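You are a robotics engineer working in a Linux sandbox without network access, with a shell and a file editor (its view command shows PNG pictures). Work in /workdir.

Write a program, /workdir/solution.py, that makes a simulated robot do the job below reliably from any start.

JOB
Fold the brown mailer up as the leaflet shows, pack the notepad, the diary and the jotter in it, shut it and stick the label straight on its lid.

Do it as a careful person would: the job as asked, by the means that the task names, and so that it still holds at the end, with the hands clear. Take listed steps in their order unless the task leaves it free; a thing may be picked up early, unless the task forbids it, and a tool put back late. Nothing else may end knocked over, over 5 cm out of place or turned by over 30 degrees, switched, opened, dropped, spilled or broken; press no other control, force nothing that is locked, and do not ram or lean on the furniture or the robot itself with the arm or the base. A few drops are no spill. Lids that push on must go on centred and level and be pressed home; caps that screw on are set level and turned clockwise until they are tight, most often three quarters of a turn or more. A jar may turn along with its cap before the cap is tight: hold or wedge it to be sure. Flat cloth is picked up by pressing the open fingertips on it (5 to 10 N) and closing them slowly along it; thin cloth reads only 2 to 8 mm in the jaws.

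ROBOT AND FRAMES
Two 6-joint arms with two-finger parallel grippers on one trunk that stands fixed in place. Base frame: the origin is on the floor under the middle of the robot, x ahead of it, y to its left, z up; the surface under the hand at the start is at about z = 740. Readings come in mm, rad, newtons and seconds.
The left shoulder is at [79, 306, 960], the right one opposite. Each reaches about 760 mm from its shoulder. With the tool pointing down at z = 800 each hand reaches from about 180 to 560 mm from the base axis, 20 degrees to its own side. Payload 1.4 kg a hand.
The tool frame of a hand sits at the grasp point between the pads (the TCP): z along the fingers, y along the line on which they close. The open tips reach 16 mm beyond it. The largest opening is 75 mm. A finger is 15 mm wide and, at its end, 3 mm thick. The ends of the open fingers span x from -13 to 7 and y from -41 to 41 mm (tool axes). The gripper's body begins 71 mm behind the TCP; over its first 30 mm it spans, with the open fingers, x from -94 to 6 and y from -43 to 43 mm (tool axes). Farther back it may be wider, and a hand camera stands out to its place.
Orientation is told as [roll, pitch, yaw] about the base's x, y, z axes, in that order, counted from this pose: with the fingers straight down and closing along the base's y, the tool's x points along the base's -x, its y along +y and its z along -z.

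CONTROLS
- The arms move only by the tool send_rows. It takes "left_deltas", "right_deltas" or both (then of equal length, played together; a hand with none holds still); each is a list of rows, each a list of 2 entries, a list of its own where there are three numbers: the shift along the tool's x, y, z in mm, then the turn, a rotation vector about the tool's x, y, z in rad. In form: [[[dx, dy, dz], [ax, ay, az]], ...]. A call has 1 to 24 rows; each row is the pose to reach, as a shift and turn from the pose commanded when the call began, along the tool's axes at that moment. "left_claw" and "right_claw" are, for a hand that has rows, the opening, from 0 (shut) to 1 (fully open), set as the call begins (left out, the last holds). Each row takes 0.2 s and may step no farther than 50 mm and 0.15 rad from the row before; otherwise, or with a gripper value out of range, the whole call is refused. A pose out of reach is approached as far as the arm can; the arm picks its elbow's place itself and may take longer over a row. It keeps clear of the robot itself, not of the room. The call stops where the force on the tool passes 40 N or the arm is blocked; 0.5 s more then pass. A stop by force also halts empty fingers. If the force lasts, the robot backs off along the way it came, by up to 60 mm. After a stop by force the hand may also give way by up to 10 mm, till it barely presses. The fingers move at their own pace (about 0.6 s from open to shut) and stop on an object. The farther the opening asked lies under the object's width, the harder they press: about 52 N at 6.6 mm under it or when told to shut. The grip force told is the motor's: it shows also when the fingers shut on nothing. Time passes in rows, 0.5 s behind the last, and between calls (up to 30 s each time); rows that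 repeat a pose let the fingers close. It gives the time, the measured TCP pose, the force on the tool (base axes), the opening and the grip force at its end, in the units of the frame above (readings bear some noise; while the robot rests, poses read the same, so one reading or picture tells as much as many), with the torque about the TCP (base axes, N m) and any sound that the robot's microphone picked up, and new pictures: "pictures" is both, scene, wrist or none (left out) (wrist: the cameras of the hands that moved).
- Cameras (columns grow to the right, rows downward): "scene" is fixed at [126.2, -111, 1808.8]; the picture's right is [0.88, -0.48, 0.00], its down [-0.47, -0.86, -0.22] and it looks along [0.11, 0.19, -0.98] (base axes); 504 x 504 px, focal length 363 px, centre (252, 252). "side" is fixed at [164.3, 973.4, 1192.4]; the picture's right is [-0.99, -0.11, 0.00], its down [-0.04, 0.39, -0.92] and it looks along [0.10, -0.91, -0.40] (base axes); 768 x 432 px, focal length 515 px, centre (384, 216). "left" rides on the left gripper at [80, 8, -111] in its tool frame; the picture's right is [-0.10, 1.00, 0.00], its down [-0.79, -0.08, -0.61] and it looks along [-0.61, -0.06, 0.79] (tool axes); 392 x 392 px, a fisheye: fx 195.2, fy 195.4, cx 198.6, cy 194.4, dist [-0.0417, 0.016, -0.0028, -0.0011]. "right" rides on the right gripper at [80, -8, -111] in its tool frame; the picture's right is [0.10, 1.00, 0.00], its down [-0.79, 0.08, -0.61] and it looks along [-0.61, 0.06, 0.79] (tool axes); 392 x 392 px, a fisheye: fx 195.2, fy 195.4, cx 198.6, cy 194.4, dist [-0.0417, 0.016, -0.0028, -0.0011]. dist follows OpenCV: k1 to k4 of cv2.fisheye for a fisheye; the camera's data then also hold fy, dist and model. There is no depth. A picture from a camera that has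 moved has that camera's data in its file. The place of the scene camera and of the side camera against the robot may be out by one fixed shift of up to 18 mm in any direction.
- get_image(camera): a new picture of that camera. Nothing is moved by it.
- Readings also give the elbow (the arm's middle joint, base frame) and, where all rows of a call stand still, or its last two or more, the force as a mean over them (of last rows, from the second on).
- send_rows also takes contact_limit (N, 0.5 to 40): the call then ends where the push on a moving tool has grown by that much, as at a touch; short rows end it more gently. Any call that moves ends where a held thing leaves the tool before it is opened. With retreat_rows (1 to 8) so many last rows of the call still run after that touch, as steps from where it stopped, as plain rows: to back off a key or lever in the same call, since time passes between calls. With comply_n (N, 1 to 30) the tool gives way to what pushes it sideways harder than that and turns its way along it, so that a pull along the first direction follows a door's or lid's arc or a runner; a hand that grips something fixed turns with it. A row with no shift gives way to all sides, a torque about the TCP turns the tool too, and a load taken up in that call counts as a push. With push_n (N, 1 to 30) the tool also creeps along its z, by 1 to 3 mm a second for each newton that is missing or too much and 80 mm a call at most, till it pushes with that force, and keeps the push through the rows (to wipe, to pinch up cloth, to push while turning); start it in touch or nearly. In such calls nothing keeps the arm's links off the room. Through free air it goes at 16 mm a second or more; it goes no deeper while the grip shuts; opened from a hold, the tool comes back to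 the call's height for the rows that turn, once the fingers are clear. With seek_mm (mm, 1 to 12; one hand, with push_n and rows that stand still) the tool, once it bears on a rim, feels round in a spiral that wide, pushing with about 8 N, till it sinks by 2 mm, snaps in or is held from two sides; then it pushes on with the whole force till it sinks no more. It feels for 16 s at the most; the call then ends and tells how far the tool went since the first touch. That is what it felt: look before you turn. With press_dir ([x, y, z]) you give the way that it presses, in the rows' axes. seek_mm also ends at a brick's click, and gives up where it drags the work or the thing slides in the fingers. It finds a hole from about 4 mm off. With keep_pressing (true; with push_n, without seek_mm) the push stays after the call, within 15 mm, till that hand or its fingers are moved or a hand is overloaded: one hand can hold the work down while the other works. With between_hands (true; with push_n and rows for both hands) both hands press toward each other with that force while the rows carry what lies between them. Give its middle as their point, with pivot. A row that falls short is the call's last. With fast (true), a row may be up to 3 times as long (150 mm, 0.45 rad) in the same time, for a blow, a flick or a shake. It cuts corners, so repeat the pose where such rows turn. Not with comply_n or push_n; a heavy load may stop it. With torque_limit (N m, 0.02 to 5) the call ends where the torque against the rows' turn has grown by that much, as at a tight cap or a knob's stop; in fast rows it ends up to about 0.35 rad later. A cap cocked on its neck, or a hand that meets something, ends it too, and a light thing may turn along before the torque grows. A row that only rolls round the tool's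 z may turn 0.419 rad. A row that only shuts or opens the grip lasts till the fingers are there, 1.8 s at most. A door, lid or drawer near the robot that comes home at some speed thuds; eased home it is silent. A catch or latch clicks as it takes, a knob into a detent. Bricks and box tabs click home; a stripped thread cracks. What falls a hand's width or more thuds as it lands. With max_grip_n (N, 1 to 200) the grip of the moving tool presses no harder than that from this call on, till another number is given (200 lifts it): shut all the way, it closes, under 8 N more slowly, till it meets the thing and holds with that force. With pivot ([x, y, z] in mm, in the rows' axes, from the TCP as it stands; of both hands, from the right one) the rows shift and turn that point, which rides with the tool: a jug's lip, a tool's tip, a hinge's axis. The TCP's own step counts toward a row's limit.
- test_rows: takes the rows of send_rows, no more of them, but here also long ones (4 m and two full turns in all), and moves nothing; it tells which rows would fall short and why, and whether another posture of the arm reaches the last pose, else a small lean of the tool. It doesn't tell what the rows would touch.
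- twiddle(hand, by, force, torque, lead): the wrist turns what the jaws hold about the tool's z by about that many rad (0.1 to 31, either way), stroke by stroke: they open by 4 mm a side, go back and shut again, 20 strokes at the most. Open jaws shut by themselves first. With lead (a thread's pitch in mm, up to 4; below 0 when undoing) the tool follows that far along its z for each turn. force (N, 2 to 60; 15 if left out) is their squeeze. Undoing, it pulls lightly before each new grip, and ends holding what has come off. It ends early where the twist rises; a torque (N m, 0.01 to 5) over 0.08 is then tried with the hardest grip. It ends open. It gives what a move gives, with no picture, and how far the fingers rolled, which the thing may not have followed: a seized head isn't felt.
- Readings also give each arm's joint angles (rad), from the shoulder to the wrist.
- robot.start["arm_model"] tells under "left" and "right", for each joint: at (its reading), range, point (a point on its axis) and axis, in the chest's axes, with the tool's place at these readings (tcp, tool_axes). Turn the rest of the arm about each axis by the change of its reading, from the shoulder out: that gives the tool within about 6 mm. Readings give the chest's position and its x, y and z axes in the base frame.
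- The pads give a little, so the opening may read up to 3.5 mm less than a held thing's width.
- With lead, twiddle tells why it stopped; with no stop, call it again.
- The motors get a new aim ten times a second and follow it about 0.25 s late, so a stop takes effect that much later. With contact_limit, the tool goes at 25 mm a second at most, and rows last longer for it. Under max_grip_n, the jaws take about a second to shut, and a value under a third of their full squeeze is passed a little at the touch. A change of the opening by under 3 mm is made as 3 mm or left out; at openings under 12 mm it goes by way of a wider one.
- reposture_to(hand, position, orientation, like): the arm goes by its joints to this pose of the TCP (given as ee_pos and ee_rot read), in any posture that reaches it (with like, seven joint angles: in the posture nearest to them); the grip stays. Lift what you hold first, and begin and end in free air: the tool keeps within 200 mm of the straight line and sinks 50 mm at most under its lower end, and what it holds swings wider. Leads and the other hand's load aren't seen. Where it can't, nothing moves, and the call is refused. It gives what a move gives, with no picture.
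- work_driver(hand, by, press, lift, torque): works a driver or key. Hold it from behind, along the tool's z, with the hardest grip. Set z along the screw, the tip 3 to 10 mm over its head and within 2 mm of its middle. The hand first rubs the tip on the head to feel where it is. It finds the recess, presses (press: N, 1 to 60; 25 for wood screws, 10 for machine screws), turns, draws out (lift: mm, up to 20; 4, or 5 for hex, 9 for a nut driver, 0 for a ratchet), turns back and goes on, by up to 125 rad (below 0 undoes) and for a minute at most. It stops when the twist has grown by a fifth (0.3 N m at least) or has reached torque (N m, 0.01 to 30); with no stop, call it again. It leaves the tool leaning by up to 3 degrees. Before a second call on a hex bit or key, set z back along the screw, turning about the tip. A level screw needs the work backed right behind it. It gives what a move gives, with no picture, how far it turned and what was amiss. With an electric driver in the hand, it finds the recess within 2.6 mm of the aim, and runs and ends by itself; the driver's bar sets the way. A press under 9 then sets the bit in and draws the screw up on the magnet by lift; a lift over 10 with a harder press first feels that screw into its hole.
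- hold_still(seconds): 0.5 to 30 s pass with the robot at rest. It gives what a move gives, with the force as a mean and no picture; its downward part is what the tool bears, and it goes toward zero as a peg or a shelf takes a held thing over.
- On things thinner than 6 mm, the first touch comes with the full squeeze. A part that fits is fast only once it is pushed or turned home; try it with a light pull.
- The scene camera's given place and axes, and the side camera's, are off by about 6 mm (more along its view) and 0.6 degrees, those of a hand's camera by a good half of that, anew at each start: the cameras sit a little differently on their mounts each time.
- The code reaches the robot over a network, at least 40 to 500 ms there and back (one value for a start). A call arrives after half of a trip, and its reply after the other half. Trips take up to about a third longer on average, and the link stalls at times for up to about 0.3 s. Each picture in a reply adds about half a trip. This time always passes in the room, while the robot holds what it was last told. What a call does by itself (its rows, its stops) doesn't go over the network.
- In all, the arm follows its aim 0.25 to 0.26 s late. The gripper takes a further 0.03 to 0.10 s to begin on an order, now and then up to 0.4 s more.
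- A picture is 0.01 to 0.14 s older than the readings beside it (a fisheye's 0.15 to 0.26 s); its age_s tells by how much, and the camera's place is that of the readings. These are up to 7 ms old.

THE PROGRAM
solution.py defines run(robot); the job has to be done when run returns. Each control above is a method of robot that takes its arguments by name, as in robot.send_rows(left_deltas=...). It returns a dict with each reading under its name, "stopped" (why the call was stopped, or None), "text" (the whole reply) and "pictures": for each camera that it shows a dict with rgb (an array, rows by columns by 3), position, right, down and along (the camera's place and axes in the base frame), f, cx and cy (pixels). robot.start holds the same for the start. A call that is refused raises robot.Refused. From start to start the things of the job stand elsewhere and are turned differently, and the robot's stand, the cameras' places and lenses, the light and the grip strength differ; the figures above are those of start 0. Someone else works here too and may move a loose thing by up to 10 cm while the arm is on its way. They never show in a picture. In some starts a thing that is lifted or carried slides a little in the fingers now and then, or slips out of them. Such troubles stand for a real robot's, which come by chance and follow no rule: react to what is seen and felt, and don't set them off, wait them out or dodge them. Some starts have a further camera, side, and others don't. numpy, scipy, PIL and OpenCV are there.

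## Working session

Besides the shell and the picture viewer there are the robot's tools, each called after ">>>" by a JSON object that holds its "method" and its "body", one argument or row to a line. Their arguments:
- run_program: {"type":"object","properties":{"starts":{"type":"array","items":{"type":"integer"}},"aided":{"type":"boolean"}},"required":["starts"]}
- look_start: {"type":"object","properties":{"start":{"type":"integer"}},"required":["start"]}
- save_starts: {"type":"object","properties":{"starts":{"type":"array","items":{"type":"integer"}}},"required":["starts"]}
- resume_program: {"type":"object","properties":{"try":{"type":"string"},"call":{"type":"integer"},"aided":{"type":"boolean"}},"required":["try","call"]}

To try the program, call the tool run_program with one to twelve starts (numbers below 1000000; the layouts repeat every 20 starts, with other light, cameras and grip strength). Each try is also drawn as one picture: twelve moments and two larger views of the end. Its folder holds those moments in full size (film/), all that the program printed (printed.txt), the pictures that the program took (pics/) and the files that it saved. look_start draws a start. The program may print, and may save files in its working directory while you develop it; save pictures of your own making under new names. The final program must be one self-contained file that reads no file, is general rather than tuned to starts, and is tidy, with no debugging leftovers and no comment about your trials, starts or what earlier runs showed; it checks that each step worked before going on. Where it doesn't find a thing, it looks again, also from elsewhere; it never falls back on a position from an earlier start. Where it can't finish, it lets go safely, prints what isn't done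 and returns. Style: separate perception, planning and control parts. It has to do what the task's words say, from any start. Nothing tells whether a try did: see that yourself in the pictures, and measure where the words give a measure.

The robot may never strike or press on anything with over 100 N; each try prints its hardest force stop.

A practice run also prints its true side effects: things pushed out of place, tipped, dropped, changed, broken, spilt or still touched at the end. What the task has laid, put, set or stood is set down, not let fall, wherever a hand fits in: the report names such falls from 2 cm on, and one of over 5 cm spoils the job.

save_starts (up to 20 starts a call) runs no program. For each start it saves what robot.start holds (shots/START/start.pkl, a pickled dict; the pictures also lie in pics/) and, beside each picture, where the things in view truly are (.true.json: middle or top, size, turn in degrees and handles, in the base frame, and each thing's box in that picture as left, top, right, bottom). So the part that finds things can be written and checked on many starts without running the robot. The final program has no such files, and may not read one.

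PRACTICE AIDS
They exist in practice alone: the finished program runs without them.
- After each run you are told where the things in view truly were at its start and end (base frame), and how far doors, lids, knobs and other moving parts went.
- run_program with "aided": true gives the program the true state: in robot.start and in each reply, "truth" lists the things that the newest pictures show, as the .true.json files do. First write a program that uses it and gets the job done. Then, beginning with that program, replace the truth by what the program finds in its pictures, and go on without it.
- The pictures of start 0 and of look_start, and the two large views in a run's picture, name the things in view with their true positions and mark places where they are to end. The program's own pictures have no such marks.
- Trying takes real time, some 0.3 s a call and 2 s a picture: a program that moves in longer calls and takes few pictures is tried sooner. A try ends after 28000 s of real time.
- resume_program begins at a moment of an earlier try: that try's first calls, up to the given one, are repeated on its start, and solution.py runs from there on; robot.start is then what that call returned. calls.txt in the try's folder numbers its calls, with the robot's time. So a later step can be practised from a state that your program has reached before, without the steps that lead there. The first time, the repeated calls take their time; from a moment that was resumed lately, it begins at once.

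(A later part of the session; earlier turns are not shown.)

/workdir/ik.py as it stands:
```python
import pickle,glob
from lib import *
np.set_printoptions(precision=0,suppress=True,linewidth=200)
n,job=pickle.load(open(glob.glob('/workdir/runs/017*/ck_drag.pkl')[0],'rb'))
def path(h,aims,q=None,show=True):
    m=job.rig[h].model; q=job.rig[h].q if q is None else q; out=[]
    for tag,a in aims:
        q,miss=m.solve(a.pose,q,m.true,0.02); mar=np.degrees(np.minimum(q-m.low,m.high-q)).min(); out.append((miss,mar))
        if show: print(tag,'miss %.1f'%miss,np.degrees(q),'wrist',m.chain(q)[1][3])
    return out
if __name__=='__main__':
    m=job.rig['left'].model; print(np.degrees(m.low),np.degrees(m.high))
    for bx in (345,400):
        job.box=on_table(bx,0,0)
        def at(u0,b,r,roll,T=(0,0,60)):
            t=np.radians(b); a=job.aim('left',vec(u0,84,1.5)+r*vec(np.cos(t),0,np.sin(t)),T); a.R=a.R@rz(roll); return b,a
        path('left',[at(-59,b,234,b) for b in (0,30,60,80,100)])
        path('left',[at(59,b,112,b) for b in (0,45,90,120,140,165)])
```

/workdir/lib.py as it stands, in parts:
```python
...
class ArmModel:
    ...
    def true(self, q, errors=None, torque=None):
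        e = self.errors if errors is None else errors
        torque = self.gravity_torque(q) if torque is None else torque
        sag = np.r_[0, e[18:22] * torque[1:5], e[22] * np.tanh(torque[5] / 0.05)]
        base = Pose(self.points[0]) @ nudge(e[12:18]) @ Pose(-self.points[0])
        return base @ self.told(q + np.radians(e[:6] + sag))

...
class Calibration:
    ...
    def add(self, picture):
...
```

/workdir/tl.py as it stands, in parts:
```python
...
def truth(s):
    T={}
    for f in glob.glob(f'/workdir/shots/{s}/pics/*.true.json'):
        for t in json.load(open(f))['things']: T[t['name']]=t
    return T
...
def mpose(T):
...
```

```bash
cd /workdir; cat src/g_job.py
```

```text
# =============================================================================
# The job
# =============================================================================

OUTER_PAD = TIP + (0, FULL_OPENING / 2, 0)


class Job:
    def __init__(self, robot):
        self.rig = Rig(robot)
        self.calibration = None
        self.box = None
        self.folds = {}

    def aim(self, hand, place, turn=(0, 0, 0), force=(0, 0, 0), point=TIP, torque=(0, 0, 0), frame=None):
        """An aim in the mailer's frame, told for the left hand and mirrored for the right.

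        turn: the yaw, then how far the fingers swing forward and inward.
        """
        s = SIDE[hand]
        mirror = vec(1, s, 1)
        frame = frame or self.box
        return Aim(frame(mirror * place), frame.R @ hand_axes(s * turn[0], turn[1], -s * turn[2]),
                   self.box.R @ (mirror * force), mirror * point, self.box.R @ (s * mirror * torque))

    def here(self, hand):
        arm = self.rig[hand]
        return self.box.inv()(arm.tip(arm.aim.point)) * (1, SIDE[hand], 1)

    def survey(self):
        rig = self.rig
        self.box = on_table(340, 0, 0)
        rig.move({h: self.aim(h, (-20, 340, 200)) for h in HANDS})
        blank = find_blank([rig.picture(c) for c in ("scene", "left", "right")])
        self.calibration = Calibration({h: rig[h].model for h in HANDS}, blank)
        for camera in rig.cameras - set(HANDS):
            self.calibration.add(rig.picture(camera))
        self.box = on_table(340, 0.6 * blank.p[1], 0)
        for view in (((0, 150, 130), (0, 0, 0)), ((-20, 130, 110), (-70, 0, 35)), ((70, 130, 110), (-25, 25, 20)),
                     ((10, 130, 100), (30, 0, 40)), ((-30, 190, 110), (-50, -10, 5)), ((30, 100, 100), (0, 10, 15))):
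            rig.move({h: self.aim(h, *view) for h in HANDS}, rest=1, claws=dict.fromkeys(HANDS, 0))
            for hand in HANDS:
                self.calibration.add(rig.picture(hand))
        self.box = self.calibration.mailer
        for view in (((20, 110, 25), (-45, 15, 25)), ((0, 90, 20), (0, 0, 10))):
            rig.move({h: self.aim(h, *view) for h in HANDS}, rest=1)
            for hand in HANDS:
                self.calibration.add(rig.picture(hand))
        self.box = self.calibration.mailer

    def touch(self, spots):
        """Set fingertips down gently; spots maps a hand to (place, turn, point)."""
        for rise, speed in ((9, 100), (-3, 15)):
            self.rig.move({h: self.aim(h, vec(*place) + (0, 0, rise), turn, point=point)
                           for h, (place, turn, point) in spots.items()}, speed=speed, rest=int(rise < 0))

    def press(self, hands, newtons):
        rig = self.rig
        rig.move({h: Aim(rig[h].tip(rig[h].aim.point), rig[h].aim.R, (0, 0, -newtons), rig[h].aim.point)
                  for h in hands})

    def lift_off(self, hands, rise=30):
        aims = {h: self.rig[h].aim for h in hands}
        self.rig.move({h: [a.shifted(0, (0, 0, 0)), a.shifted((0, 0, rise), (0, 0, 0))] for h, a in aims.items()})

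    def drag(self, goal):
        rig = self.rig
        self.touch({h: ((0, 90, CARD), (0, 0, 10), TIP) for h in HANDS})
        self.press(HANDS, 6)
        paths = {}
        for h in HANDS:
            aim = rig[h].aim
            local = self.box.inv()(aim.place)
            places = [self.box.toward(goal, s)(local) for s in np.linspace(0, 1, 6)]
            paths[h] = [Aim(b, aim.R, aim.force + 2.0 * unit(b - a)) for a, b in zip(places, places[1:])]
        rig.move(paths, speed=60, rest=1)
        self.lift_off(HANDS, 60)
        self.box = goal

    def relocate(self, cameras):
        pictures = [self.rig.picture(c) for c in cameras]
        poses = [self.calibration.camera(p) for p in pictures]
        box = self.box
        state = lambda x: (poses, box @ Pose((x[0], x[1], 0), rz(x[2])), self.folds)
        x, _, matched, drawn = fit_edges(pictures, state, (15, 15, 6), [24, 16, 10, 6, 3, 2, 2])
        self.box = state(x)[1]
        return matched, drawn

    def hold(self, hand, place, turn, newtons=24):
        self.touch({hand: (place, turn, TIP)})
        self.press([hand], newtons)

    def braced(self, hand, aims, share=0.8, pull=0.0):
        """The working hand's aims, and the other hand's, which holds the blank against them."""
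        holder = self.rig[OTHER[hand]].aim
        return {hand: aims,
                OTHER[hand]: [holder.shifted(0, (*(-share * a.force - pull * self.box.R[:, 0])[:2], holder.force[2]))
                              for a in aims]}

    def pry(self, hand, edge, out, radius, turn, point, preload, resist, angle):
        """Lift a flap off the table by the friction of one fingertip pushed against its edge."""
        rig, edge, out, up = self.rig, vec(*edge), vec(*out), vec(0, 0, 1)
        self.touch({hand: (edge + 6 * out, turn, point)})
        start = self.here(hand)
        start += out * ((edge - start) @ out - 2)
        rig.move(self.braced(hand, [self.aim(hand, start, turn, -f * out - 3.5 * up, point) for f in (5, 5, preload)]),
                 speed=10, rest=1)
        crease = self.here(hand) - radius * out
        aims = []
        for rise in np.r_[0, 0, np.cumsum(np.minimum(np.linspace(0.8, 5, 40), 3.0))]:
            a = min(rise / radius, np.radians(angle))
            radial, tangent = np.cos(a) * out + np.sin(a) * up, np.cos(a) * up - np.sin(a) * out
            aims.append(self.aim(hand, crease + radius * radial, turn,
                                 -preload * radial + resist * min(rise / 6, 1) * tangent, point))
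            if a >= np.radians(angle):
                break
        rig.move(self.braced(hand, aims))
        slipped = (self.here(hand) - crease) @ radial < radius - 8
        rig.move(self.braced(hand, [aims[-1].shifted(0, (0, 0, 0)),
                                    self.aim(hand, crease + (radius + 18) * radial, turn, point=point)]), speed=100)
        return not slipped

    def tipped(self, tilt):
        """The mailer's pose when its floor is raised by tilt about the back crease."""
        return self.box @ Pose((59, 0, 0), ry(tilt)) @ Pose((-59, 0, 0))

    def wall(self, name, angle=None, tilt=0.0):
        """The frame in which the front or back wall, at this crease angle, stands upright."""
        angle = self.folds[name] if angle is None else angle
        return self.tipped(tilt) @ panel_poses({name: angle})[name] @ panel_poses({name: 90})[name].inv()

    def on_lid(self, hand, angle, radius, v, turn, moment=0.0, inward=0.0, gap=1.5, point=TIP):
        """A fingertip on the lid's outer face while the back wall stands at this angle."""
        radial, tangent = ry(-angle)[:, 0], ry(-angle)[:, 2]
        return self.aim(hand, vec(59, v, CARD / 2) + radius * radial - gap * tangent, turn,
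                        moment / radius * tangent - inward * radial, point)

    def raise_back_wall(self, hand):
        rig, holder = self.rig, OTHER[hand]
        flat, held = (0, 0, 60), (-90, 25, 25)
        rig.move({hand: self.aim(hand, (185, 165, 40), flat, point=OUTER_PAD),
                  holder: self.aim(holder, (-42, 0, 50), held)}, claws={hand: FULL_OPENING, holder: 0})
        self.hold(holder, (-42, 0, CARD), held, 22)
        rig.move({hand: [self.aim(hand, place, flat, point=OUTER_PAD) for place in ((185, 160, 6), (185, 135, 5))]},
                 speed=50)
        rig.move(self.braced(hand, [self.aim(hand, (185, v, 5), flat, force, OUTER_PAD) for v, force in (
            (115, (0, -2, 1)), (98, (0, -2.5, 1.5)), (82, (0, -2.5, 1.5)))]), speed=30, rest=1)
        sweep = []
        for angle, radius, moment, v in ((8, 125, 250, 82), (15, 123, 400, 82), (30, 120, 420, 82), (45, 118, 420, 82),
                                         (60, 116, 420, 82), (75, 116, 420, 82), (90, 116, 400, 82), (107, 116, 380, 82),
                                         (90, 120, 200, 82), (70, 124, 50, 82), (50, 128, 0, 82), (42, 128, 0, 175)):
            sweep.append(self.on_lid(hand, angle, radius, v, flat, moment, point=OUTER_PAD))
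            sweep[-1].R = sweep[-1].R @ rz(SIDE[hand] * min(angle, 90))
        rig.move(self.braced(hand, sweep), speed=100, rest=1)

    def tip_back(self, hand):
        rig, turn = self.rig, (-90, 25, 35)
        self.lift_off([OTHER[hand]], 60)
        rig.move({hand: [self.aim(hand, (60, 200, 160), (-45, 10, 45)), self.aim(hand, (0, 170, 175), turn),
                         self.aim(hand, (10, 60, 175), turn)],
                  OTHER[hand]: self.aim(OTHER[hand], (-50, 260, 170), (-90, 20, 15))})
        rig.move({hand: [self.on_lid(hand, angle, 175, 60, turn, gap=-4) for angle in (85, 68, 50, 35, 22)]},
                 speed=120, rest=1)

    def raise_front_wall(self, hand, goal):
        rig, other, turn, grip = self.rig, OTHER[hand], (-90, 0, 20), (-59, 60, 34)
        self.locate()
        tilt = self.tilt
        rig.move({hand: self.aim(hand, (-59, 70, 85), turn, frame=self.wall("front", 0, tilt))}, claws={hand: 45})
        rig.move({hand: self.aim(hand, grip, turn, frame=self.wall("front", 0, tilt))}, speed=80, rest=1)
        rig.grip(hand, 0, 8, max_grip_n=30)
        self.note("pinched")
        aim = rig[other].aim
        rig.move({other: [aim.shifted(self.box.R @ (0, 60 * SIDE[other], 40)),
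                          self.aim(other, (60, 250, 150), (-60, 10, 40))]})
        steps = [(tilt * (1 - share), 100 * share) for share in (0.2, 0.5, 0.8, 1.0)]
        rig.move({hand: [self.aim(hand, grip, turn, (0, 0, -7), frame=self.wall("front", angle, rise))
                         for rise, angle in steps]}, speed=80, rest=1)
        self.note("folded")
        self.locate()
        start, aims = self.box, []
        grip = self.here(hand)
        for share in (0, 0.5, 1):
            self.box = start.toward(goal, share)
            aims.append(self.aim(hand, (-59, grip[1], grip[2] + 2), turn))
        rig.move({hand: aims + [self.aim(hand, (-59, grip[1], grip[2]), turn, (0, 0, -3))]}, speed=80, rest=1)
        self.locate()

    def on_front_wall(self, hand, angle, force=(0, 0, 0), rise=0.0, tilt=0.0, at=(36, 34)):
        return self.aim(hand, (-59, at[0], at[1] + rise), (-90, 0, 42), force, frame=self.wall("front", angle, tilt))

    def overfold_front_wall(self, hand):
        """Press the front wall nearly flat, so that it springs back to upright."""
        rig, holder, held, turn = self.rig, OTHER[hand], (-90, 0, 42), (0, 0, 25)

        def on(angle, moment=0.0, gap=2.0):
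            radial, tangent = ry(angle)[:, 0] * -1, ry(angle)[:, 2]
            return self.aim(hand, vec(-59, 20, CARD / 2) + 47 * radial - gap * tangent, turn,
                            moment / 47 * (tangent - 0.3 * radial))

        rig.move({holder: [self.aim(holder, (-10, 80, 90), held), self.aim(holder, (25, 55, 50), held)],
                  hand: [self.aim(hand, (-90, 130, 150), turn), self.aim(hand, (-120, 40, 100), turn)]},
                 claws=dict.fromkeys(HANDS, 0))
        self.hold(holder, (25, 55, CARD), held, 22)
        rig.move({hand: self.aim(hand, (-120, 20, 42), turn)})
        rig.move(self.braced(hand, [on(*step) for step in (
            (60, 0, 20), (75, 200, 14), (90, 400, 12), (110, 450, 9), (130, 500, 5), (145, 750), (157, 1050),
            (164, 1300))]), speed=80, rest=2)
        self.note("flat")
        rig.move(self.braced(hand, [on(*step) for step in ((160, 600), (145, 400, 3), (125, 250, 5), (105, 80, 10),
                                                           (90, 0, 25), (90, 0, 45))]), speed=80)
        self.note("front")

    def astride_lid(self, hand, angle, radius, v, opening, force=(0, 0, 0)):
        """The fork about the lid's side edge, its rear finger at the lid's outer face."""
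        aim = self.on_lid(hand, angle, radius, v, (0, 0, 62), point=TIP + (0, opening / 2, 0))
        aim.R = aim.R @ rz(SIDE[hand] * min(angle, 90))
        aim.force = self.box.R @ force
        return aim

    def take_lid(self, hand):
        """Pinch the lid from the side and hold the back wall upright by it."""
        rig, start = self.rig, self.folds["back"] - 9
        rig.move({hand: [self.aim(hand, (60, 200, 170), (-30, 0, 50)), self.astride_lid(hand, start, 122, 175, 56)]},
                 claws={hand: 56})
        rig.move({hand: self.astride_lid(hand, start, 120, 80, 56)}, speed=100)
        self.note("astride")
        rig.move(self.braced(hand, [self.astride_lid(hand, angle, 108, 80, 56, push * ry(-angle)[:, 2])
                                    for angle, push in ((start + 12, 0.5), (75, 2), (90, 3))]), speed=100)
        rig.move({hand: [self.astride_lid(hand, 90, 108, 80, opening, (-3, 0, 0)) for opening in (28, 3)]},
                 claws={hand: 0}, rest=5, max_grip_n=50)
        self.note("pinched")
        rig.move({hand: self.astride_lid(hand, 90, 108, 80, 3, (-5, 0, -23))}, rest=1)
        self.note("pressed")

    def take_front_wall(self, hand):
        rig, angle = self.rig, self.folds["front"]
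        rig.move({hand: [self.aim(hand, (-40, 130, 130), (-45, 10, 35)), self.on_front_wall(hand, angle, rise=50)]},
                 claws={hand: 30})
        rig.move({hand: self.on_front_wall(hand, angle)}, speed=80, rest=1)
        rig.grip(hand, 0, 7, max_grip_n=45)
        rig.move({hand: [self.on_front_wall(hand, angle, (0, 0, -8)), self.on_front_wall(hand, 90, (0, 0, -8))]}, rest=1)

    def on_ear(self, hand, name, angle, push=0.0):
        """A fingertip on the outer face of the ear of the front or back wall."""
        s, t = (1 if name == "back" else -1), np.radians(angle)
        radial, tangent = vec(-s * np.sin(t), np.cos(t), 0), vec(-s * np.cos(t), -np.sin(t), 0)
        lean = self.box.inv() @ self.wall(name, self.folds[name] - np.interp(angle, (90, 170), (0, 7 + 7 * s)) / 2)
        if name == "back":
            turn = (0, np.interp(angle, (0, 95, 120), (10, 20, 22)), np.interp(angle, (20, 70, 160), (45, 38, 15)))
            gap = np.interp(angle, (0, 90, 150), (6, 2, 6))
        else:
            turn = (50, np.interp(angle, (-40, 0), (0, 5)), np.interp(angle, (-40, 95), (10, 25)))
            gap = 5
        return self.aim(hand, lean(vec(59 * s, 105, 32) + 39 * radial - gap * tangent), turn, push * lean.R @ tangent)

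    def by(self, hand, aim, d, force=None):
        """An aim shifted along the mailer's axes, told for the left hand and mirrored for the right."""
        return aim.shifted(self.box.R @ (vec(1, SIDE[hand], 1) * d), force)

    def fold_ear(self, hand, name):
        rig, start = self.rig, min(self.folds.get(f"{hand} {name} ear", 0.0), 0.0)
        if name == "back":
            first = self.aim(hand, (75 + 58 * np.cos(np.radians(self.folds["back"])), 142, 20), (0, 12, 45))
            approach = ((0, 45, 110), (0, 42, 40))
        else:
            first, approach = self.on_ear(hand, name, start - 22), ((0, 0, 70),)
        sweep = [self.on_ear(hand, name, angle, np.interp(angle - start, (0, 30, 100, 170), (0, 1.0, 1.6, 2.2)))
                 for angle in np.linspace(start, 176 if name == 'back' else 160, 9)]
        rig.move({hand: [self.by(hand, first, d) for d in approach]}, claws={hand: 0})
        rig.move({hand: [first] + sweep}, speed=100, rest=1)
        self.note("ear")
        back = [self.on_ear(hand, name, angle) for angle in (145, 125, 105, 85, 65)]
        rig.move({hand: back + [self.by(hand, back[-1], (0, 30, 70))]}, speed=100)

    def nudge_front_wall(self, hand):
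        turn = (40, 5, 20)
        self.rig.move({hand: [self.aim(hand, (-85, 90, 110), turn), self.aim(hand, (-85, 60, 45), turn)]}, claws={hand: 0})
        self.rig.move({hand: [self.aim(hand, (-70, 60, 45), turn), self.aim(hand, (-67, 60, 45), turn, (3, 0, 0))]},
                      speed=50, rest=1)
        self.rig.move({hand: [self.aim(hand, (-85, 60, 45), turn), self.aim(hand, (-85, 90, 110), turn)]})

    def carry(self, hand, goal):
        rig, start, aim, aims = self.rig, self.box, self.rig[hand].aim, []
        held = start.inv() @ Pose(rig[hand].tip(), aim.R)
        for share in (0, 0.5, 1):
            pose = start.toward(goal, share) @ held
            aims.append(Aim(pose.p + (0, 0, 3), pose.R))
        rig.move({hand: aims + [aims[-1].shifted((0, 0, -3), (0, 0, -3))]}, speed=80, rest=1)
        self.box = goal

    def hold_floor(self, hand):
        turn = (0, 30, 20)
        self.rig.move({hand: [self.aim(hand, (-15, 130, 140), turn), self.aim(hand, (-14, 50, 90), turn)]}, claws={hand: 0})
        self.hold(hand, (-14, 50, CARD), turn, 18)

    def on_side(self, hand, angles, radius, u, turn, moment=0.0, drag=0.0, gap=4.5, point=TIP, tilt=0.0):
        """A fingertip on the inner wall's outer face, at the angles of the side's three creases."""
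        place = vec(u, 108.2, CARD / 2)
        for angle, length in zip(np.cumsum(angles), (58.1, 6.9, radius)):
            radial, tangent = rx(angle)[:, 1], rx(angle)[:, 2]
            place = place + length * radial
        force = moment / (radius + (65 if angles[1] < 10 else 7)) * (tangent + drag * radial)
        frame = self.box.inv() @ self.tipped(tilt)
        return self.aim(hand, frame(place - gap * tangent), turn, frame.R @ force, point)

    def raise_side(self, hand):
        """Swing the side flap up once, so that it stays half raised and keeps the ears in."""
        rig, holder, low = self.rig, OTHER[hand], (0, 8, 45)
        at = self.here(holder)[1:]
        rig.move({holder: self.on_front_wall(holder, 90, at=at)})
        rig.move({hand: [self.aim(hand, (-30, 245, 130), low), self.aim(hand, (-30, 245, 48), low)],
                  holder: self.on_front_wall(holder, 90, (0, 0, 1), rise=75, at=at)}, speed=120, rest=1)
        self.note("lifted")
        rig.move({hand: self.aim(hand, (-30, 196, 46), low)}, speed=80)
        sweep = [self.on_side(hand, (angle, 0, 0), 34, u, turn, moment) for angle, u, turn, moment in (
            (30, -28, low, 200), (45, -24, low, 220), (65, -20, (0, 14, 44), 260), (88, -15, (0, 20, 35), 330))]
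        rig.move({hand: sweep[0], holder: self.on_front_wall(holder, 90, rise=-1, at=at)}, speed=80)
        rig.move({hand: sweep[0], holder: self.on_front_wall(holder, 90, (0, 0, -18), at=at)}, rest=1)
        self.note("under")
        rig.move(self.braced(hand, sweep), speed=100, rest=1)
        self.note("raised")
        back = [a.shifted(0, (0, 0, 0)) for a in sweep[:0:-1]]
        rig.move(self.braced(hand, back + [self.aim(hand, (-22, 235, 85), low), self.aim(hand, (-22, 220, 170), low)]))

    def let_go(self, hand, opening=30, back=60):
        """Stop pressing, open the fingers and draw them back along themselves."""
        rig = self.rig
        rig.move({hand: rig[hand].aim.shifted(0, (0, 0, 0))}, rest=1)
        rig.grip(hand, opening)
        rig.move({hand: rig[hand].aim.shifted(-back * rig[hand].aim.R[:, 2])})

    def roll_side(self, hand, start, pull=0.0):
        """Swing the side flap up, roll its inner wall over the ears and click its tabs into the floor."""
        rig, finger, upright = self.rig, TIP - (0, 30, 0), (0, 30, 0)

        def on(angles, radius, turn, *push):
            return self.on_side(hand, angles, radius, -12, turn, *push, point=finger)

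        rig.move(self.braced(hand, [self.on_side(hand, (start, 0, 0), 42, -12, (0, 10, 42), 60),
                                    self.on_side(hand, (62, 0, 0), 30, -12, (0, 20, 42), 180)], 0.6, pull), speed=80)
        rig.move(self.braced(hand, [on((88, 3, 3), 22, (0, 28, 35), 300, 0, 4.5)], 0.6, pull), claws={hand: 60}, rest=1)
        self.note("up")
        rig.move(self.braced(hand, [
            on((90, 25, 12), 22, (0, 30, 25), 220, 0.3, 4), on((90, 50, 14), 22, (0, 30, 15), 240, 0.3, 3),
            on((90, 75, 16), 20, (0, 30, 5), 250, 0.4, 2), on((90, 90, 20), 18, upright, 260, 0.4, 1.5),
            self.aim(hand, (-8, 75, 32), upright, (0, 2, -3), finger),
            self.aim(hand, (-8, 76, 25), upright, (0, 2, -2), finger)], 0.6, pull), speed=50, rest=1)
        self.note("down")
        rig.move({hand: self.aim(hand, (-8, 105, 22), upright)}, claws={hand: 0}, rest=5, max_grip_n=200)
        self.note("squeezed")
        place = self.here(hand)
        rig.move({hand: self.aim(hand, place, upright, (0, 0, -25))}, claws={hand: 0})
        for squeeze in (15, 11):
            rig.grip(hand, 0, 4, max_grip_n=squeeze)
            self.note("slid")
            if "click" in rig.heard:
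                return True
        return False

    def behind_flap(self, hand):
        turn = (0, 10, 42)
        self.rig.move({hand: [self.aim(hand, place, turn) for place in ((-25, 200, 150), (-15, 228, 95), (-12, 218, 64))]},
                      claws={hand: 0})

    def under_flap(self, hand, goal):
        """The other hand tilts the mailer by its finished wall, so that a finger gets under the flat flap."""
        rig, holder, finger, low = self.rig, OTHER[hand], TIP, (0, 10, 45)
        rig.move({holder: rig[holder].aim.shifted(0, (0, 0, 0))}, rest=1)
        rig.grip(holder, 25)
        grip = (-5, 105, 30), (0, 25, 0)
        rig.move({holder: self.aim(holder, *grip)}, rest=1)
        rig.grip(holder, 0, 4, max_grip_n=200)
        grip = self.here(holder), grip[1]
        edge = Pose((0, -110 * SIDE[hand], 0))

        def held(roll, force=(0, 0, 0)):
            return self.aim(holder, *grip, force, frame=self.box @ edge @ Pose(R=rx(SIDE[hand] * roll)) @ edge.inv())

        rig.move({holder: held(0)})
        self.box = goal
        rig.move({holder: [held(0, (0, 0, -2)), held(15, (0, 0, -4))],
                  hand: [self.aim(hand, (-12, 250, 150), low, point=finger),
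                         self.aim(hand, (-12, 245, 50), low, point=finger)]}, claws={hand: 0}, rest=1)
        self.note("tilted")
        rig.move({hand: self.aim(hand, (-12, 198, 46), low, point=finger)}, speed=80)
        rig.move({hand: self.on_side(hand, (30, 0, 0), 34, -12, low, 200, point=finger),
                  holder: held(0, (0, 0, -20))}, speed=60, rest=1)
        self.note("under")

    def at_lid_edge(self, hand, u, v, force=(0, 0, 0), finger=0.0, z=103, tilt=72):
        """The fork from the side at the upright lid, closing along u; finger is the offset of the point aimed."""
        aim = self.aim(hand, (u, v, z), (0, 0, tilt), force, TIP + (0, finger, 0))
        aim.R = aim.R @ rz(SIDE[hand] * 90)
        return aim

    def pinch_lid(self, hand):
        rig = self.rig
        rig.move({hand: [self.aim(hand, (20, 190, 170), (-30, 0, 50)), self.at_lid_edge(hand, 57, 165, z=125, tilt=66)]}, claws={hand: 40})
        rig.move({hand: self.at_lid_edge(hand, 58, 78, z=115, tilt=71)}, speed=120)
        rig.grip(hand, 0, 5, max_grip_n=200)
        rig.move({hand: self.at_lid_edge(hand, 58, 78, (0, 0, -12), z=115, tilt=71)}, rest=1)

    def fold_wing(self, hand):
        """Swing the wing round with one finger, then squeeze it flat on the lid."""
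        rig, finger = self.rig, -32

        def on(angle, push, gap, radius=31):
            t = np.radians(angle)
            radial, tangent = vec(-np.sin(t), np.cos(t), 0), vec(-np.cos(t), -np.sin(t), 0)
            u, v, _ = vec(59, 97.5, 0) + radius * radial - gap * tangent
            return self.at_lid_edge(hand, u, v, push * tangent, finger)

        rig.move({hand: [self.at_lid_edge(hand, u, 168, finger=finger) for u in (40, 80)]}, claws={hand: -2 * finger})
        rig.move({hand: self.at_lid_edge(hand, 80, 126, finger=finger)}, speed=120)
        rig.move(self.braced(hand, [on(*step) for step in (
            (0, 0, 8), (25, 2, 5), (50, 2.5, 4), (75, 3, 3), (100, 3, 2), (125, 3, 2), (140, 3, 2))]), speed=80, rest=1)
        self.note("swept")
        rig.move(self.braced(hand, [self.at_lid_edge(hand, 56, 72)]), claws={hand: 0}, rest=5, max_grip_n=200)
        self.note("squeezed")
        rig.move({hand: self.at_lid_edge(hand, 56, 72, (0, 0, -8))}, rest=1)

    def leave_lid(self, hand, opening=64):
        rig = self.rig
        rig.move({hand: rig[hand].aim.shifted(0, (0, 0, 0))})
        rig.move({hand: [self.at_lid_edge(hand, 42, 78), self.at_lid_edge(hand, 38, 100), self.at_lid_edge(hand, 38, 165, z=130)]},
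                 claws={hand: opening}, speed=120)

    def fold_tuck(self, hand):
        """Swing the tuck flap over with one finger, then squeeze it flat on the lid."""
        rig, finger, turn = self.rig, -32, (-90, 0, 45)

        def at(u, z, force=(0, 0, 0), offset=finger):
            return self.aim(hand, (u, -5, z), turn, force, TIP + (0, offset, 0))

        def on(angle, push, gap, radius=42):
            t = np.radians(angle)
            radial, tangent = vec(-np.sin(t), 0, np.cos(t)), vec(-np.cos(t), 0, -np.sin(t))
            u, _, z = vec(59, 0, 173.5) + radius * radial - gap * tangent
            return at(u, z, push * tangent)

        def held(angle, radius=20):
            hinge = Pose((59, 0, 173.5))
            return self.aim(hand, (59, -5, 173.5 + radius), (-90, 0, 32), frame=self.box @ hinge @ Pose(R=ry(-angle)) @ hinge.inv())

        rig.move({hand: [self.aim(hand, (20, 150, 230), (-90, 10, 50)), self.aim(hand, (50, 40, 245), (-90, 5, 45))]},
                 claws={hand: 45})
        rig.move({hand: held(0)}, speed=100)
        rig.grip(hand, 0, 4, max_grip_n=200)
        rig.move({hand: [held(angle) for angle in (30, 60, 82)]}, rest=1)
        self.note("bent")
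        rig.move({hand: held(45)})
        rig.grip(hand, 30, 2)
        rig.move({hand: [held(45, 70), self.by(hand, on(45, 0, 25, 34), (0, 10, 25))]}, claws={hand: -2 * finger})
        self.note("above")
        rig.move(self.braced(hand, [on(*step) for step in (
            (45, 0, 14, 34), (50, 3, 4, 34), (75, 7, 3, 32), (100, 7.5, 2, 30), (125, 7.5, 2, 30))]), speed=60, rest=1)
        self.note("swept")
        rig.move(self.braced(hand, [at(56, 143, (0, 0, -2), 0)]), claws={hand: 0}, rest=5, max_grip_n=200)
        self.note("squeezed")
        rig.move({hand: [at(40, 150, offset=0), at(36, 170, offset=0), at(38, 215, offset=0)]}, claws={hand: 64}, speed=120)

    def hold_rim(self, hand):
        self.rig.move({hand: [self.aim(hand, (10, 170, 130), (0, 0, 60)), self.aim(hand, (15, 103, 90), (0, 0, 64))]},
                      claws={hand: 0})
        self.hold(hand, (15, 102, 64), (0, 0, 64), 18)

    def shut_lid(self, hand):
        """The fork's rear finger swings the lid down while its front finger steers the tuck flap in."""
        rig, turn = self.rig, (-90, 0, 25)

        def at(u, z, opening, force=(0, 0, 0)):
            return self.aim(hand, (u, 10, z), turn, force, TIP + (0, opening / 2, 0))

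        def on(angle, radius, moment, gap=2.0):
            t = np.radians(angle)
            radial, tangent = vec(-np.sin(t), 0, np.cos(t)), vec(-np.cos(t), 0, -np.sin(t))
            u, _, z = vec(59, 0, 59.5) + radius * radial - gap * tangent
            return at(u, z, FULL_OPENING, moment / radius * tangent)

        rig.move({hand: [self.aim(hand, (40, 150, 230), (-90, 0, 40)), at(72, 200, FULL_OPENING)]}, claws={hand: FULL_OPENING})
        rig.move({hand: on(0, 92, 0, 12)}, speed=120)
        rig.move(self.braced(hand, [on(*step) for step in ((3, 92, 150, 6), (15, 88, 280, 3), (30, 82, 300), (48, 68, 300))]),
                 speed=80, rest=1)
        self.note("half")
        rig.move(self.braced(hand, [at(12, 103, 54, (3, 0, -4))]), claws={hand: 54}, rest=2)
        self.note("steered")
        rig.move(self.braced(hand, [at(13, 93, 54, (4, 0, -6)), at(8, 82, 54, (3, 0, -9)), at(2, 70, 54, (0, 0, -10))]), speed=50, rest=1)
        self.note("in")
        rig.move(self.braced(hand, [at(-5, 70, FULL_OPENING, (-2, 0, -8))]), claws={hand: FULL_OPENING}, rest=1)
        self.note("opened")
        rig.move(self.braced(hand, [at(-8, 61, FULL_OPENING, (-2, 0, -8)), at(-8, 61, FULL_OPENING, (-2, 0, -22))]), speed=50, rest=1)
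        self.note("shut")
        self.lift_off([hand], 90)

    def note(self, tag):
        pass
```

```bash
cd /workdir; cat mont.py tl.py clr.py | head -150; ls runs/080_start15/pics | head -30; python3 - <<'E'
import json,glob,collections
c=collections.Counter()
for i in range(20):
    s=set()
    for f in glob.glob(f'/workdir/shots/{i}/pics/*.true.json'):
        d=json.load(open(f)); d=d if isinstance(d,list) else d.get('things',d)
        for t in d: s.add(t['name'])
    c.update(s)
print(c)
E
```

```text
import sys,cv2,glob,os,numpy as np
# mont.py run cols height item[:x0,y0,x1,y1] ...   item = glob in runs/<run>*/pics (or a path); writes v/a.png
run,cols,H=sys.argv[1],int(sys.argv[2]),int(sys.argv[3]); ims=[]
if os.path.exists('/workdir/v/a.png'): os.remove('/workdir/v/a.png')
for a in sys.argv[4:]:
    f,*c=a.split(':')
    for f in sorted(glob.glob(f) if '/' in f else glob.glob(f'/workdir/runs/{run}*/pics/{f}.png')):
        im=cv2.imread(f)
        if c: x0,y0,x1,y1=map(int,c[0].split(',')); im=im[y0:y1,x0:x1]
        im=(255*(im/255.)**.8).astype(np.uint8)
        im=cv2.resize(im,(int(im.shape[1]*H/im.shape[0]),H),interpolation=cv2.INTER_CUBIC if H>im.shape[0] else cv2.INTER_AREA)
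        cv2.putText(im,f.split('/')[-1][:-4],(3,14),0,.5,(0,255,255),1); ims.append(im)
rows=[np.hstack(ims[i:i+cols]) for i in range(0,len(ims),cols)]; W=max(r.shape[1] for r in rows)
cv2.imwrite('/workdir/v/a.png',np.vstack([np.pad(r,((0,0),(0,W-r.shape[1]),(0,0))) for r in rows]))
import json,glob,pickle,numpy as np,cv2
def truth(s):
    T={}
    for f in glob.glob(f'/workdir/shots/{s}/pics/*.true.json'):
        for t in json.load(open(f))['things']: T[t['name']]=t
    return T
def start(s): return pickle.load(open(f'/workdir/shots/{s}/start.pkl','rb'))
def proj(c,P):
    P=np.asarray(P,float)-np.array(c['position'])
    x,y,z=P@np.array(c['right']),P@np.array(c['down']),P@np.array(c['along'])
    if c.get('model')=='fisheye':
        r=np.hypot(x,y)+1e-9; th=np.arctan2(r,z); k=c['dist']; t2=th*th
        d=th*(1+t2*(k[0]+t2*(k[1]+t2*(k[2]+t2*k[3]))))
        return np.stack([c['cx']+c['f']*d*x/r,c['cy']+c['fy']*d*y/r],-1)
    return np.stack([c['cx']+c['f']*x/z,c['cy']+c['f']*y/z],-1)
def rect(c,ctr,a,ur,vr,z,k=2):
    u=np.arange(ur[1],ur[0],-1/k); v=np.arange(vr[1],vr[0],-1/k)
    V,U=np.meshgrid(v,u)
    P=np.stack([ctr[0]+U*np.cos(a)-V*np.sin(a),ctr[1]+U*np.sin(a)+V*np.cos(a),0*U+z],-1)
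    p=proj(c,P).astype(np.float32)
    return cv2.remap(c['rgb'],p[...,0]-.5,p[...,1]-.5,cv2.INTER_CUBIC)
def save(n,im): cv2.imwrite('/workdir/v/'+n+'.png',im[...,::-1])
def mpose(T):
    import lib
    m=T['brown mailer']; a=m['yaw']+90
    P=lib.panel_poses({}); 
    H={'left inner wall':(0,222.4),'right inner wall':(0,-222.4),'left front ear':(-82.7,152),'right front ear':(-82.7,-152),'left back ear':(82.7,152),'right back ear':(82.7,-152)}
    A=[(0,0)]; B=[m['centre'][:2]]
    for n,h in H.items():
        if 'brown mailer '+n in T: A.append(h); B.append(T['brown mailer '+n]['handles'][0][:2])
    A=np.array(A,float);B=np.array(B,float)
    if len(A)>2:
        a0=A-A.mean(0); b0=B-B.mean(0); a=np.degrees(np.arctan2((a0[:,0]*b0[:,1]-a0[:,1]*b0[:,0]).sum(),(a0*b0).sum()))
    c=B.mean(0)-lib.rz(a)[:2,:2]@A.mean(0)
    return lib.on_table(*c,a)
def overlay(pic,cam,pose,folds,k=2,all=False):
    import lib
    im=cv2.resize(pic.rgb,None,fx=k,fy=k,interpolation=cv2.INTER_CUBIC)
    px=pic.project(lib.SHAPE.edges(pose,folds)[0][:,1],cam) if all else lib.silhouette(pic,cam,pose,folds)[2]
    for p in px:
        if np.abs(p).max()<3000: cv2.circle(im,tuple(np.round((p+.5)*k-.5).astype(int).tolist()),1,(255,0,255),-1)
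    return im
"""offline clearance + reach check"""
from ik import job
from lib import *
np.set_printoptions(precision=0,suppress=True,linewidth=200)
OUT=[(5,16),(-9,16),(-20,0),(-40,-20),(-65,-40),(-94,-55),(-94,-71),(5,-71)]
def grid(poly,step):
    p=np.array(poly,np.float32); e=outline_samples(poly,step)[0]
    g=[(a,b) for a in np.arange(p[:,0].min(),p[:,0].max(),step*2) for b in np.arange(p[:,1].min(),p[:,1].max(),step*2) if cv2.pointPolygonTest(p,(float(a),float(b)),False)>0]
    return np.vstack([e,p]+([g] if g else []))
FG=grid(OUT,3)
def cyl(a,b,r):
    a,b=np.array(a,float),np.array(b,float); d=unit(b-a); e=unit(np.cross(d,(.3,.5,.81))); f=np.cross(d,e)
    return np.array([a+(b-a)*s+r*(np.cos(t)*e+np.sin(t)*f) for s in np.linspace(0,1,max(2,int(np.linalg.norm(b-a)/8))) for t in np.linspace(0,6.28,20)])
def boxp(x,y,z): return np.array([(a,b,c) for a in np.linspace(*x,12) for b in np.linspace(*y,10) for c in np.linspace(*z,3)])
def parts(h,q,w):
    m=job.rig[h].model; T=m.true(q); t0,pts,ax=m.chain(q); C=T@t0.inv(); o={}
    th=np.interp(FG[:,1],(-71,-62,16),(6,25,3))
    for n,s in (('f+',1),('f-',-1)):
        P=np.vstack([np.c_[FG[:,0],s*(w/2+k*th),FG[:,1]] for k in (0,.5,1)]); o[n]=T(P[P[:,2]<4]); o['tip'+n[1]]=T(P[P[:,2]>=4])
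    o['plate']=T(boxp((-94,6),(-43,43),(-88,-71))); o['motor']=T(cyl((-46,0,-88),(-46,0,-190),29))
    o['cam']=T(np.vstack([boxp((68,103),(-18+8*SIDE[h],18+8*SIDE[h]),(-136,-100)),cyl((0,0,-105),(80,0,-120),10)]))
    c=T((-46,0,-164)); a=C.R@ax[4]*SIDE[h]
    o['j5']=cyl(c,c+100*a,28); o['fore']=cyl(C(pts[3]),C(pts[2]),32)
    return o
PG={n:grid(p[3],2.5) for n,p in PANELS.items()}
from scipy.spatial import cKDTree
def world(box,folds):
    P=panel_poses(folds); return {n:cKDTree((box@P[n])(np.c_[g,np.full(len(g),1.5)])) for n,g in PG.items()}
def ab(n): return n if ' ' not in n else n[0].upper()+''.join(w[0] for w in n.split()[1:])
Q={}
def check(tag,h,aim,w=0,folds={},lim=10,other=None,box=None):
    m=job.rig[h].model; q,miss=m.solve(aim.pose,Q.get(h,job.rig[h].q),m.true,.02)
    if miss>3:
        q2,m2=m.solve(aim.pose,job.rig[h].q,m.true,.02)
        if m2<miss: q,miss=q2,m2
    Q[h]=q; mar=np.degrees(np.minimum(q-m.low,m.high-q)); o=parts(h,q,w); W=world(box or job.box,folds); out=[]
    for n,P in o.items():
        if not n.startswith('tip'):
            d={k:t.query(P,distance_upper_bound=40)[0].min()-1.5 for k,t in W.items()}
            out+=[f'{n}/{ab(k)}:{v:.0f}' for k,v in d.items() if v<lim]
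            if P[:,2].min()-740<lim-4: out.append(f'{n}/table:{P[:,2].min()-740:.0f}')
        e=np.linalg.norm(np.maximum(np.c_[P[:,0]-165,P[:,2]-860,800-P[:,2]],0),axis=1).min()
        if e<25: out.append(f'{n}/PLATE:{e:.0f}')
    if other is not None:
        d=cKDTree(np.vstack(list(other.values()))).query(np.vstack(list(o.values())))[0].min()
        if d<60: out.append(f'OTHER:{d:.0f}')
    print(tag,h[0],'MISS %.0f'%miss if miss>1 else '',f'J{mar.argmin()+1}:{mar.min():.0f}',' '.join(out))
    return o
def cmd(h,aim):
    m=job.rig[h].model; q=m.solve(aim.pose,Q.get(h,job.rig[h].q),m.true,.02)[0]; j=q+m.give(q,aim); P=m.told(j)
    return f'      cmd cam {P((85,8*SIDE[h],-118))-(0,0,740)} tip {P(TIP)-aim.place} margin {np.degrees(np.minimum(j-m.low,m.high-j)).min():.0f}'
def env(o,h):
    P=job.box.inv()(np.vstack(list(o.values())))*(1,SIDE[h],1); P=P[P[:,2]<82]
    return f'      env v<{P[:,1].max():.0f} u {P[:,0].min():.0f}..{P[:,0].max():.0f}' if len(P) else ''
150_scene.json
150_scene.png
158_side.json
158_side.png
159_scene.json
159_scene.png
168_side.json
168_side.png
169_scene.json
169_scene.png
179_side.json
179_side.png
180_scene.json
180_scene.png
181_side.json
181_side.png
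182_left.json
182_left.png
183_right.json
183_right.png
p127_loc_side.png
p127_side.pkl
p128_loc_scene.png
p128_scene.pkl
p136_loc_side.png
p136_side.pkl
p137_loc_scene.png
p137_scene.pkl
p146_loc_side.png
p146_side.pkl
Counter({'jotter': 20, 'brown mailer inside': 20, 'label': 20, 'diary': 20, 'brown mailer': 20, 'notepad': 20, 'brown mailer front wall': 18, 'brown mailer right front ear': 18, 'brown mailer right outer wall': 17, 'brown mailer back wall': 17, 'brown mailer right wall top': 17, 'brown mailer left outer wall': 17, 'brown mailer left front ear': 16, 'brown mailer left wall top': 15, 'brown mailer left inner wall': 14, 'brown mailer right back ear': 14, 'brown mailer right inner wall': 13, 'brown mailer left back ear': 11, 'brown mailer right lid wing': 4, 'label feeder': 3, 'brown mailer left lid wing': 3, 'brown mailer lid': 3})
```

```bash
cd /workdir; python3 - <<'E'
import cv2,numpy as np,glob
ims=[cv2.imread(glob.glob(f'shots/{i}/pics/*scene.png')[0]) for i in (0,3,5,8,10,12)]
cv2.imwrite('v/a.png',np.vstack([np.hstack(ims[:3]),np.hstack(ims[3:])]))
E
```

```text
(no output)
```

View /workdir/v/a.png

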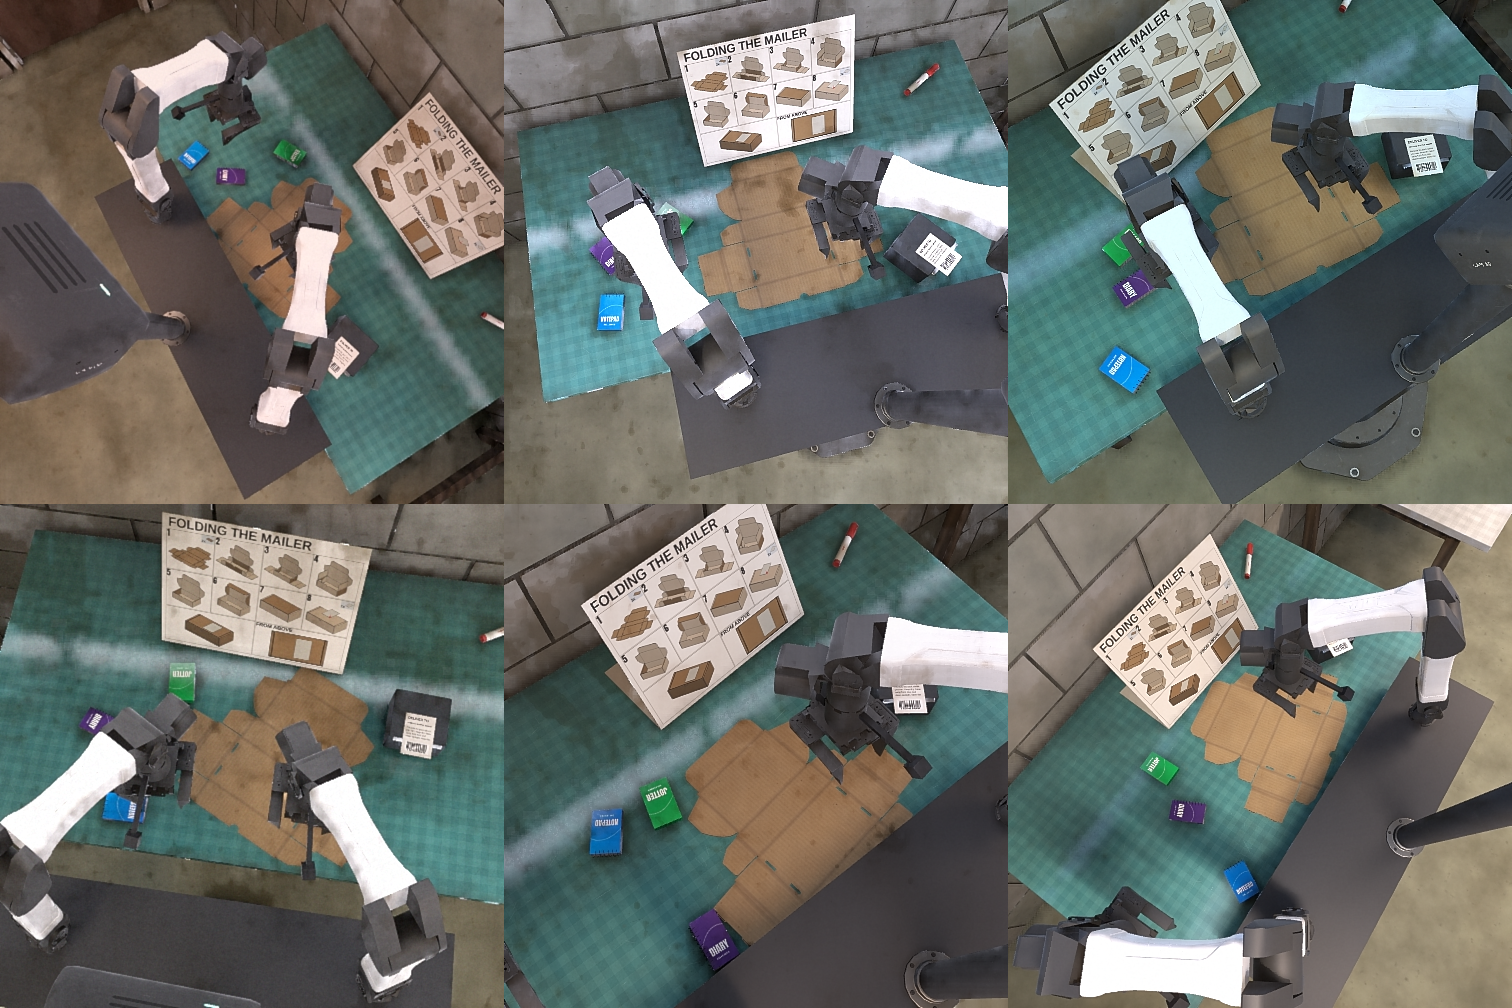

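```bash
cd /workdir; cat t8.py; cat ik.py; python3 - <<'E'
from tl import *
import lib
for s in range(20):
    T=truth(s); m=mpose(T); l=T['label']; 
    print(s,'M',m.p[:2].round(),round(m.yaw),'L',np.round(l['centre'][:2]),round(l['yaw']),'B',[(round(T[n]['centre'][0]),round(T[n]['centre'][1]),round(T[n]['yaw'])) for n in ('notepad','diary','jotter')])
E
```

```text
from lib import *
import tl
ims=[]
for s in range(20):
    st=tl.start(s); T=tl.truth(s); p=Picture('scene',st['pictures']['scene'])
    g=table_grid(4,(60,860),(-620,660))[::-1,::-1]
    im=np.clip(p.sample(p.rgb,p.project(g)),0,255).astype(np.uint8).copy()
    px=lambda P:np.round(np.stack([(656-P[...,1])/4,(856-P[...,0])/4],-1)).astype(np.int32)
    M=tl.mpose(T)
    for n,(_,_,_,o) in PANELS.items(): cv2.polylines(im,[px(M(np.c_[o,np.zeros(len(o))]))],1,(255,255,0))
    R=lambda a,b:np.array([(-a,-b,0),(a,-b,0),(a,b,0),(-a,b,0)])/2
    for n in ('notepad','diary','jotter'):
        if n in T: cv2.polylines(im,[px(on_table(*T[n]['centre'][:2],T[n]['yaw'])(R(90,56)))],1,(255,0,255))
    if 'label' in T:
        L=on_table(*T['label']['centre'][:2],T['label']['yaw']+90); cv2.polylines(im,[px(L(R(118,120)+(39,0,0)))],1,(255,0,0))
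    cv2.putText(im,str(s),(2,14),0,.5,(0,255,255),1); cv2.drawMarker(im,tuple(px(vec(370,0,0)).tolist()),(0,255,255),0,9)
    ims.append(im)
tl.save('a',np.vstack([np.hstack(ims[i:i+4]) for i in range(0,20,4)]))
import pickle,glob
from lib import *
np.set_printoptions(precision=0,suppress=True,linewidth=200)
n,job=pickle.load(open(glob.glob('/workdir/runs/017*/ck_drag.pkl')[0],'rb'))
def path(h,aims,q=None,show=True):
    m=job.rig[h].model; q=job.rig[h].q if q is None else q; out=[]
    for tag,a in aims:
        q,miss=m.solve(a.pose,q,m.true,0.02); mar=np.degrees(np.minimum(q-m.low,m.high-q)).min(); out.append((miss,mar))
        if show: print(tag,'miss %.1f'%miss,np.degrees(q),'wrist',m.chain(q)[1][3])
    return out
if __name__=='__main__':
    m=job.rig['left'].model; print(np.degrees(m.low),np.degrees(m.high))
    for bx in (345,400):
        job.box=on_table(bx,0,0)
        def at(u0,b,r,roll,T=(0,0,60)):
            t=np.radians(b); a=job.aim('left',vec(u0,84,1.5)+r*vec(np.cos(t),0,np.sin(t)),T); a.R=a.R@rz(roll); return b,a
        path('left',[at(-59,b,234,b) for b in (0,30,60,80,100)])
        path('left',[at(59,b,112,b) for b in (0,45,90,120,140,165)])
0 M [283.  55.] 17 L [ 294. -278.] -73 B [(237, 468, -161), (304, 347, 148), (506, 322, -61)]
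1 M [ 372. -110.] 15 L [ 449. -439.] -111 B [(590, 138, 18), (588, 274, 36), (435, 228, 89)]
2 M [403.  29.] -32 L [ 423. -355.] -111 B [(375, 424, -41), (430, 302, 110), (638, 253, -19)]
3 M [353. 103.] 1 L [ 245. -223.] -55 B [(314, 564, 166), (454, 553, -152), (511, 375, 42)]
4 M [401. 107.] -5 L [ 559. -234.] -109 B [(380, 444, 79), (557, 352, 38), (635, 451, 5)]
5 M [333.   7.] -7 L [ 294. -288.] -113 B [(252, 469, 24), (395, 364, 93), (486, 336, -78)]
6 M [308.  43.] -4 L [ 406. -203.] -95 B [(228, 411, -172), (419, 458, -47), (546, 340, 119)]
7 M [265.  85.] -12 L [ 347. -341.] -57 B [(542, 285, 98), (421, 236, -64), (385, 360, -20)]
8 M [422. -48.] -27 L [ 554. -349.] -94 B [(329, 241, -89), (505, 324, 72), (629, 169, 8)]
9 M [421. -20.] 21 L [ 440. -356.] -63 B [(482, 272, -30), (471, 402, 72), (633, 285, 145)]
10 M [249. -35.] 9 L [ 357. -345.] -126 B [(499, 280, -34), (220, 232, 175), (486, 165, -14)]
11 M [311. -78.] 2 L [ 398. -483.] -56 B [(530, 156, -173), (258, 266, 30), (434, 324, -120)]
12 M [ 310. -102.] 11 L [ 361. -398.] -120 B [(219, 289, 153), (435, 223, 27), (569, 172, 1)]
13 M [289. -46.] -7 L [ 386. -309.] -70 B [(358, 457, 13), (345, 317, 82), (448, 310, 53)]
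14 M [360.  73.] 0 L [ 404. -226.] -97 B [(290, 380, -83), (402, 365, 111), (539, 346, -61)]
15 M [322. -11.] 8 L [ 506. -268.] -88 B [(342, 322, -13), (472, 390, 6), (472, 270, -127)]
16 M [ 362. -131.] 10 L [ 398. -449.] -62 B [(423, 223, 177), (475, 337, 164), (595, 145, 168)]
17 M [413.  83.] -18 L [ 421. -219.] -97 B [(314, 399, 102), (488, 427, 89), (627, 350, -63)]
18 M [407. -66.] 30 L [ 604. -322.] -59 B [(336, 329, -76), (506, 238, -119), (491, 373, 60)]
19 M [267.  75.] -26 L [ 333. -298.] -70 B [(458, 469, 93), (322, 385, -47), (518, 335, -90)]
```

```bash
cd /workdir; python3 t8.py
```

```text
(no output)
```

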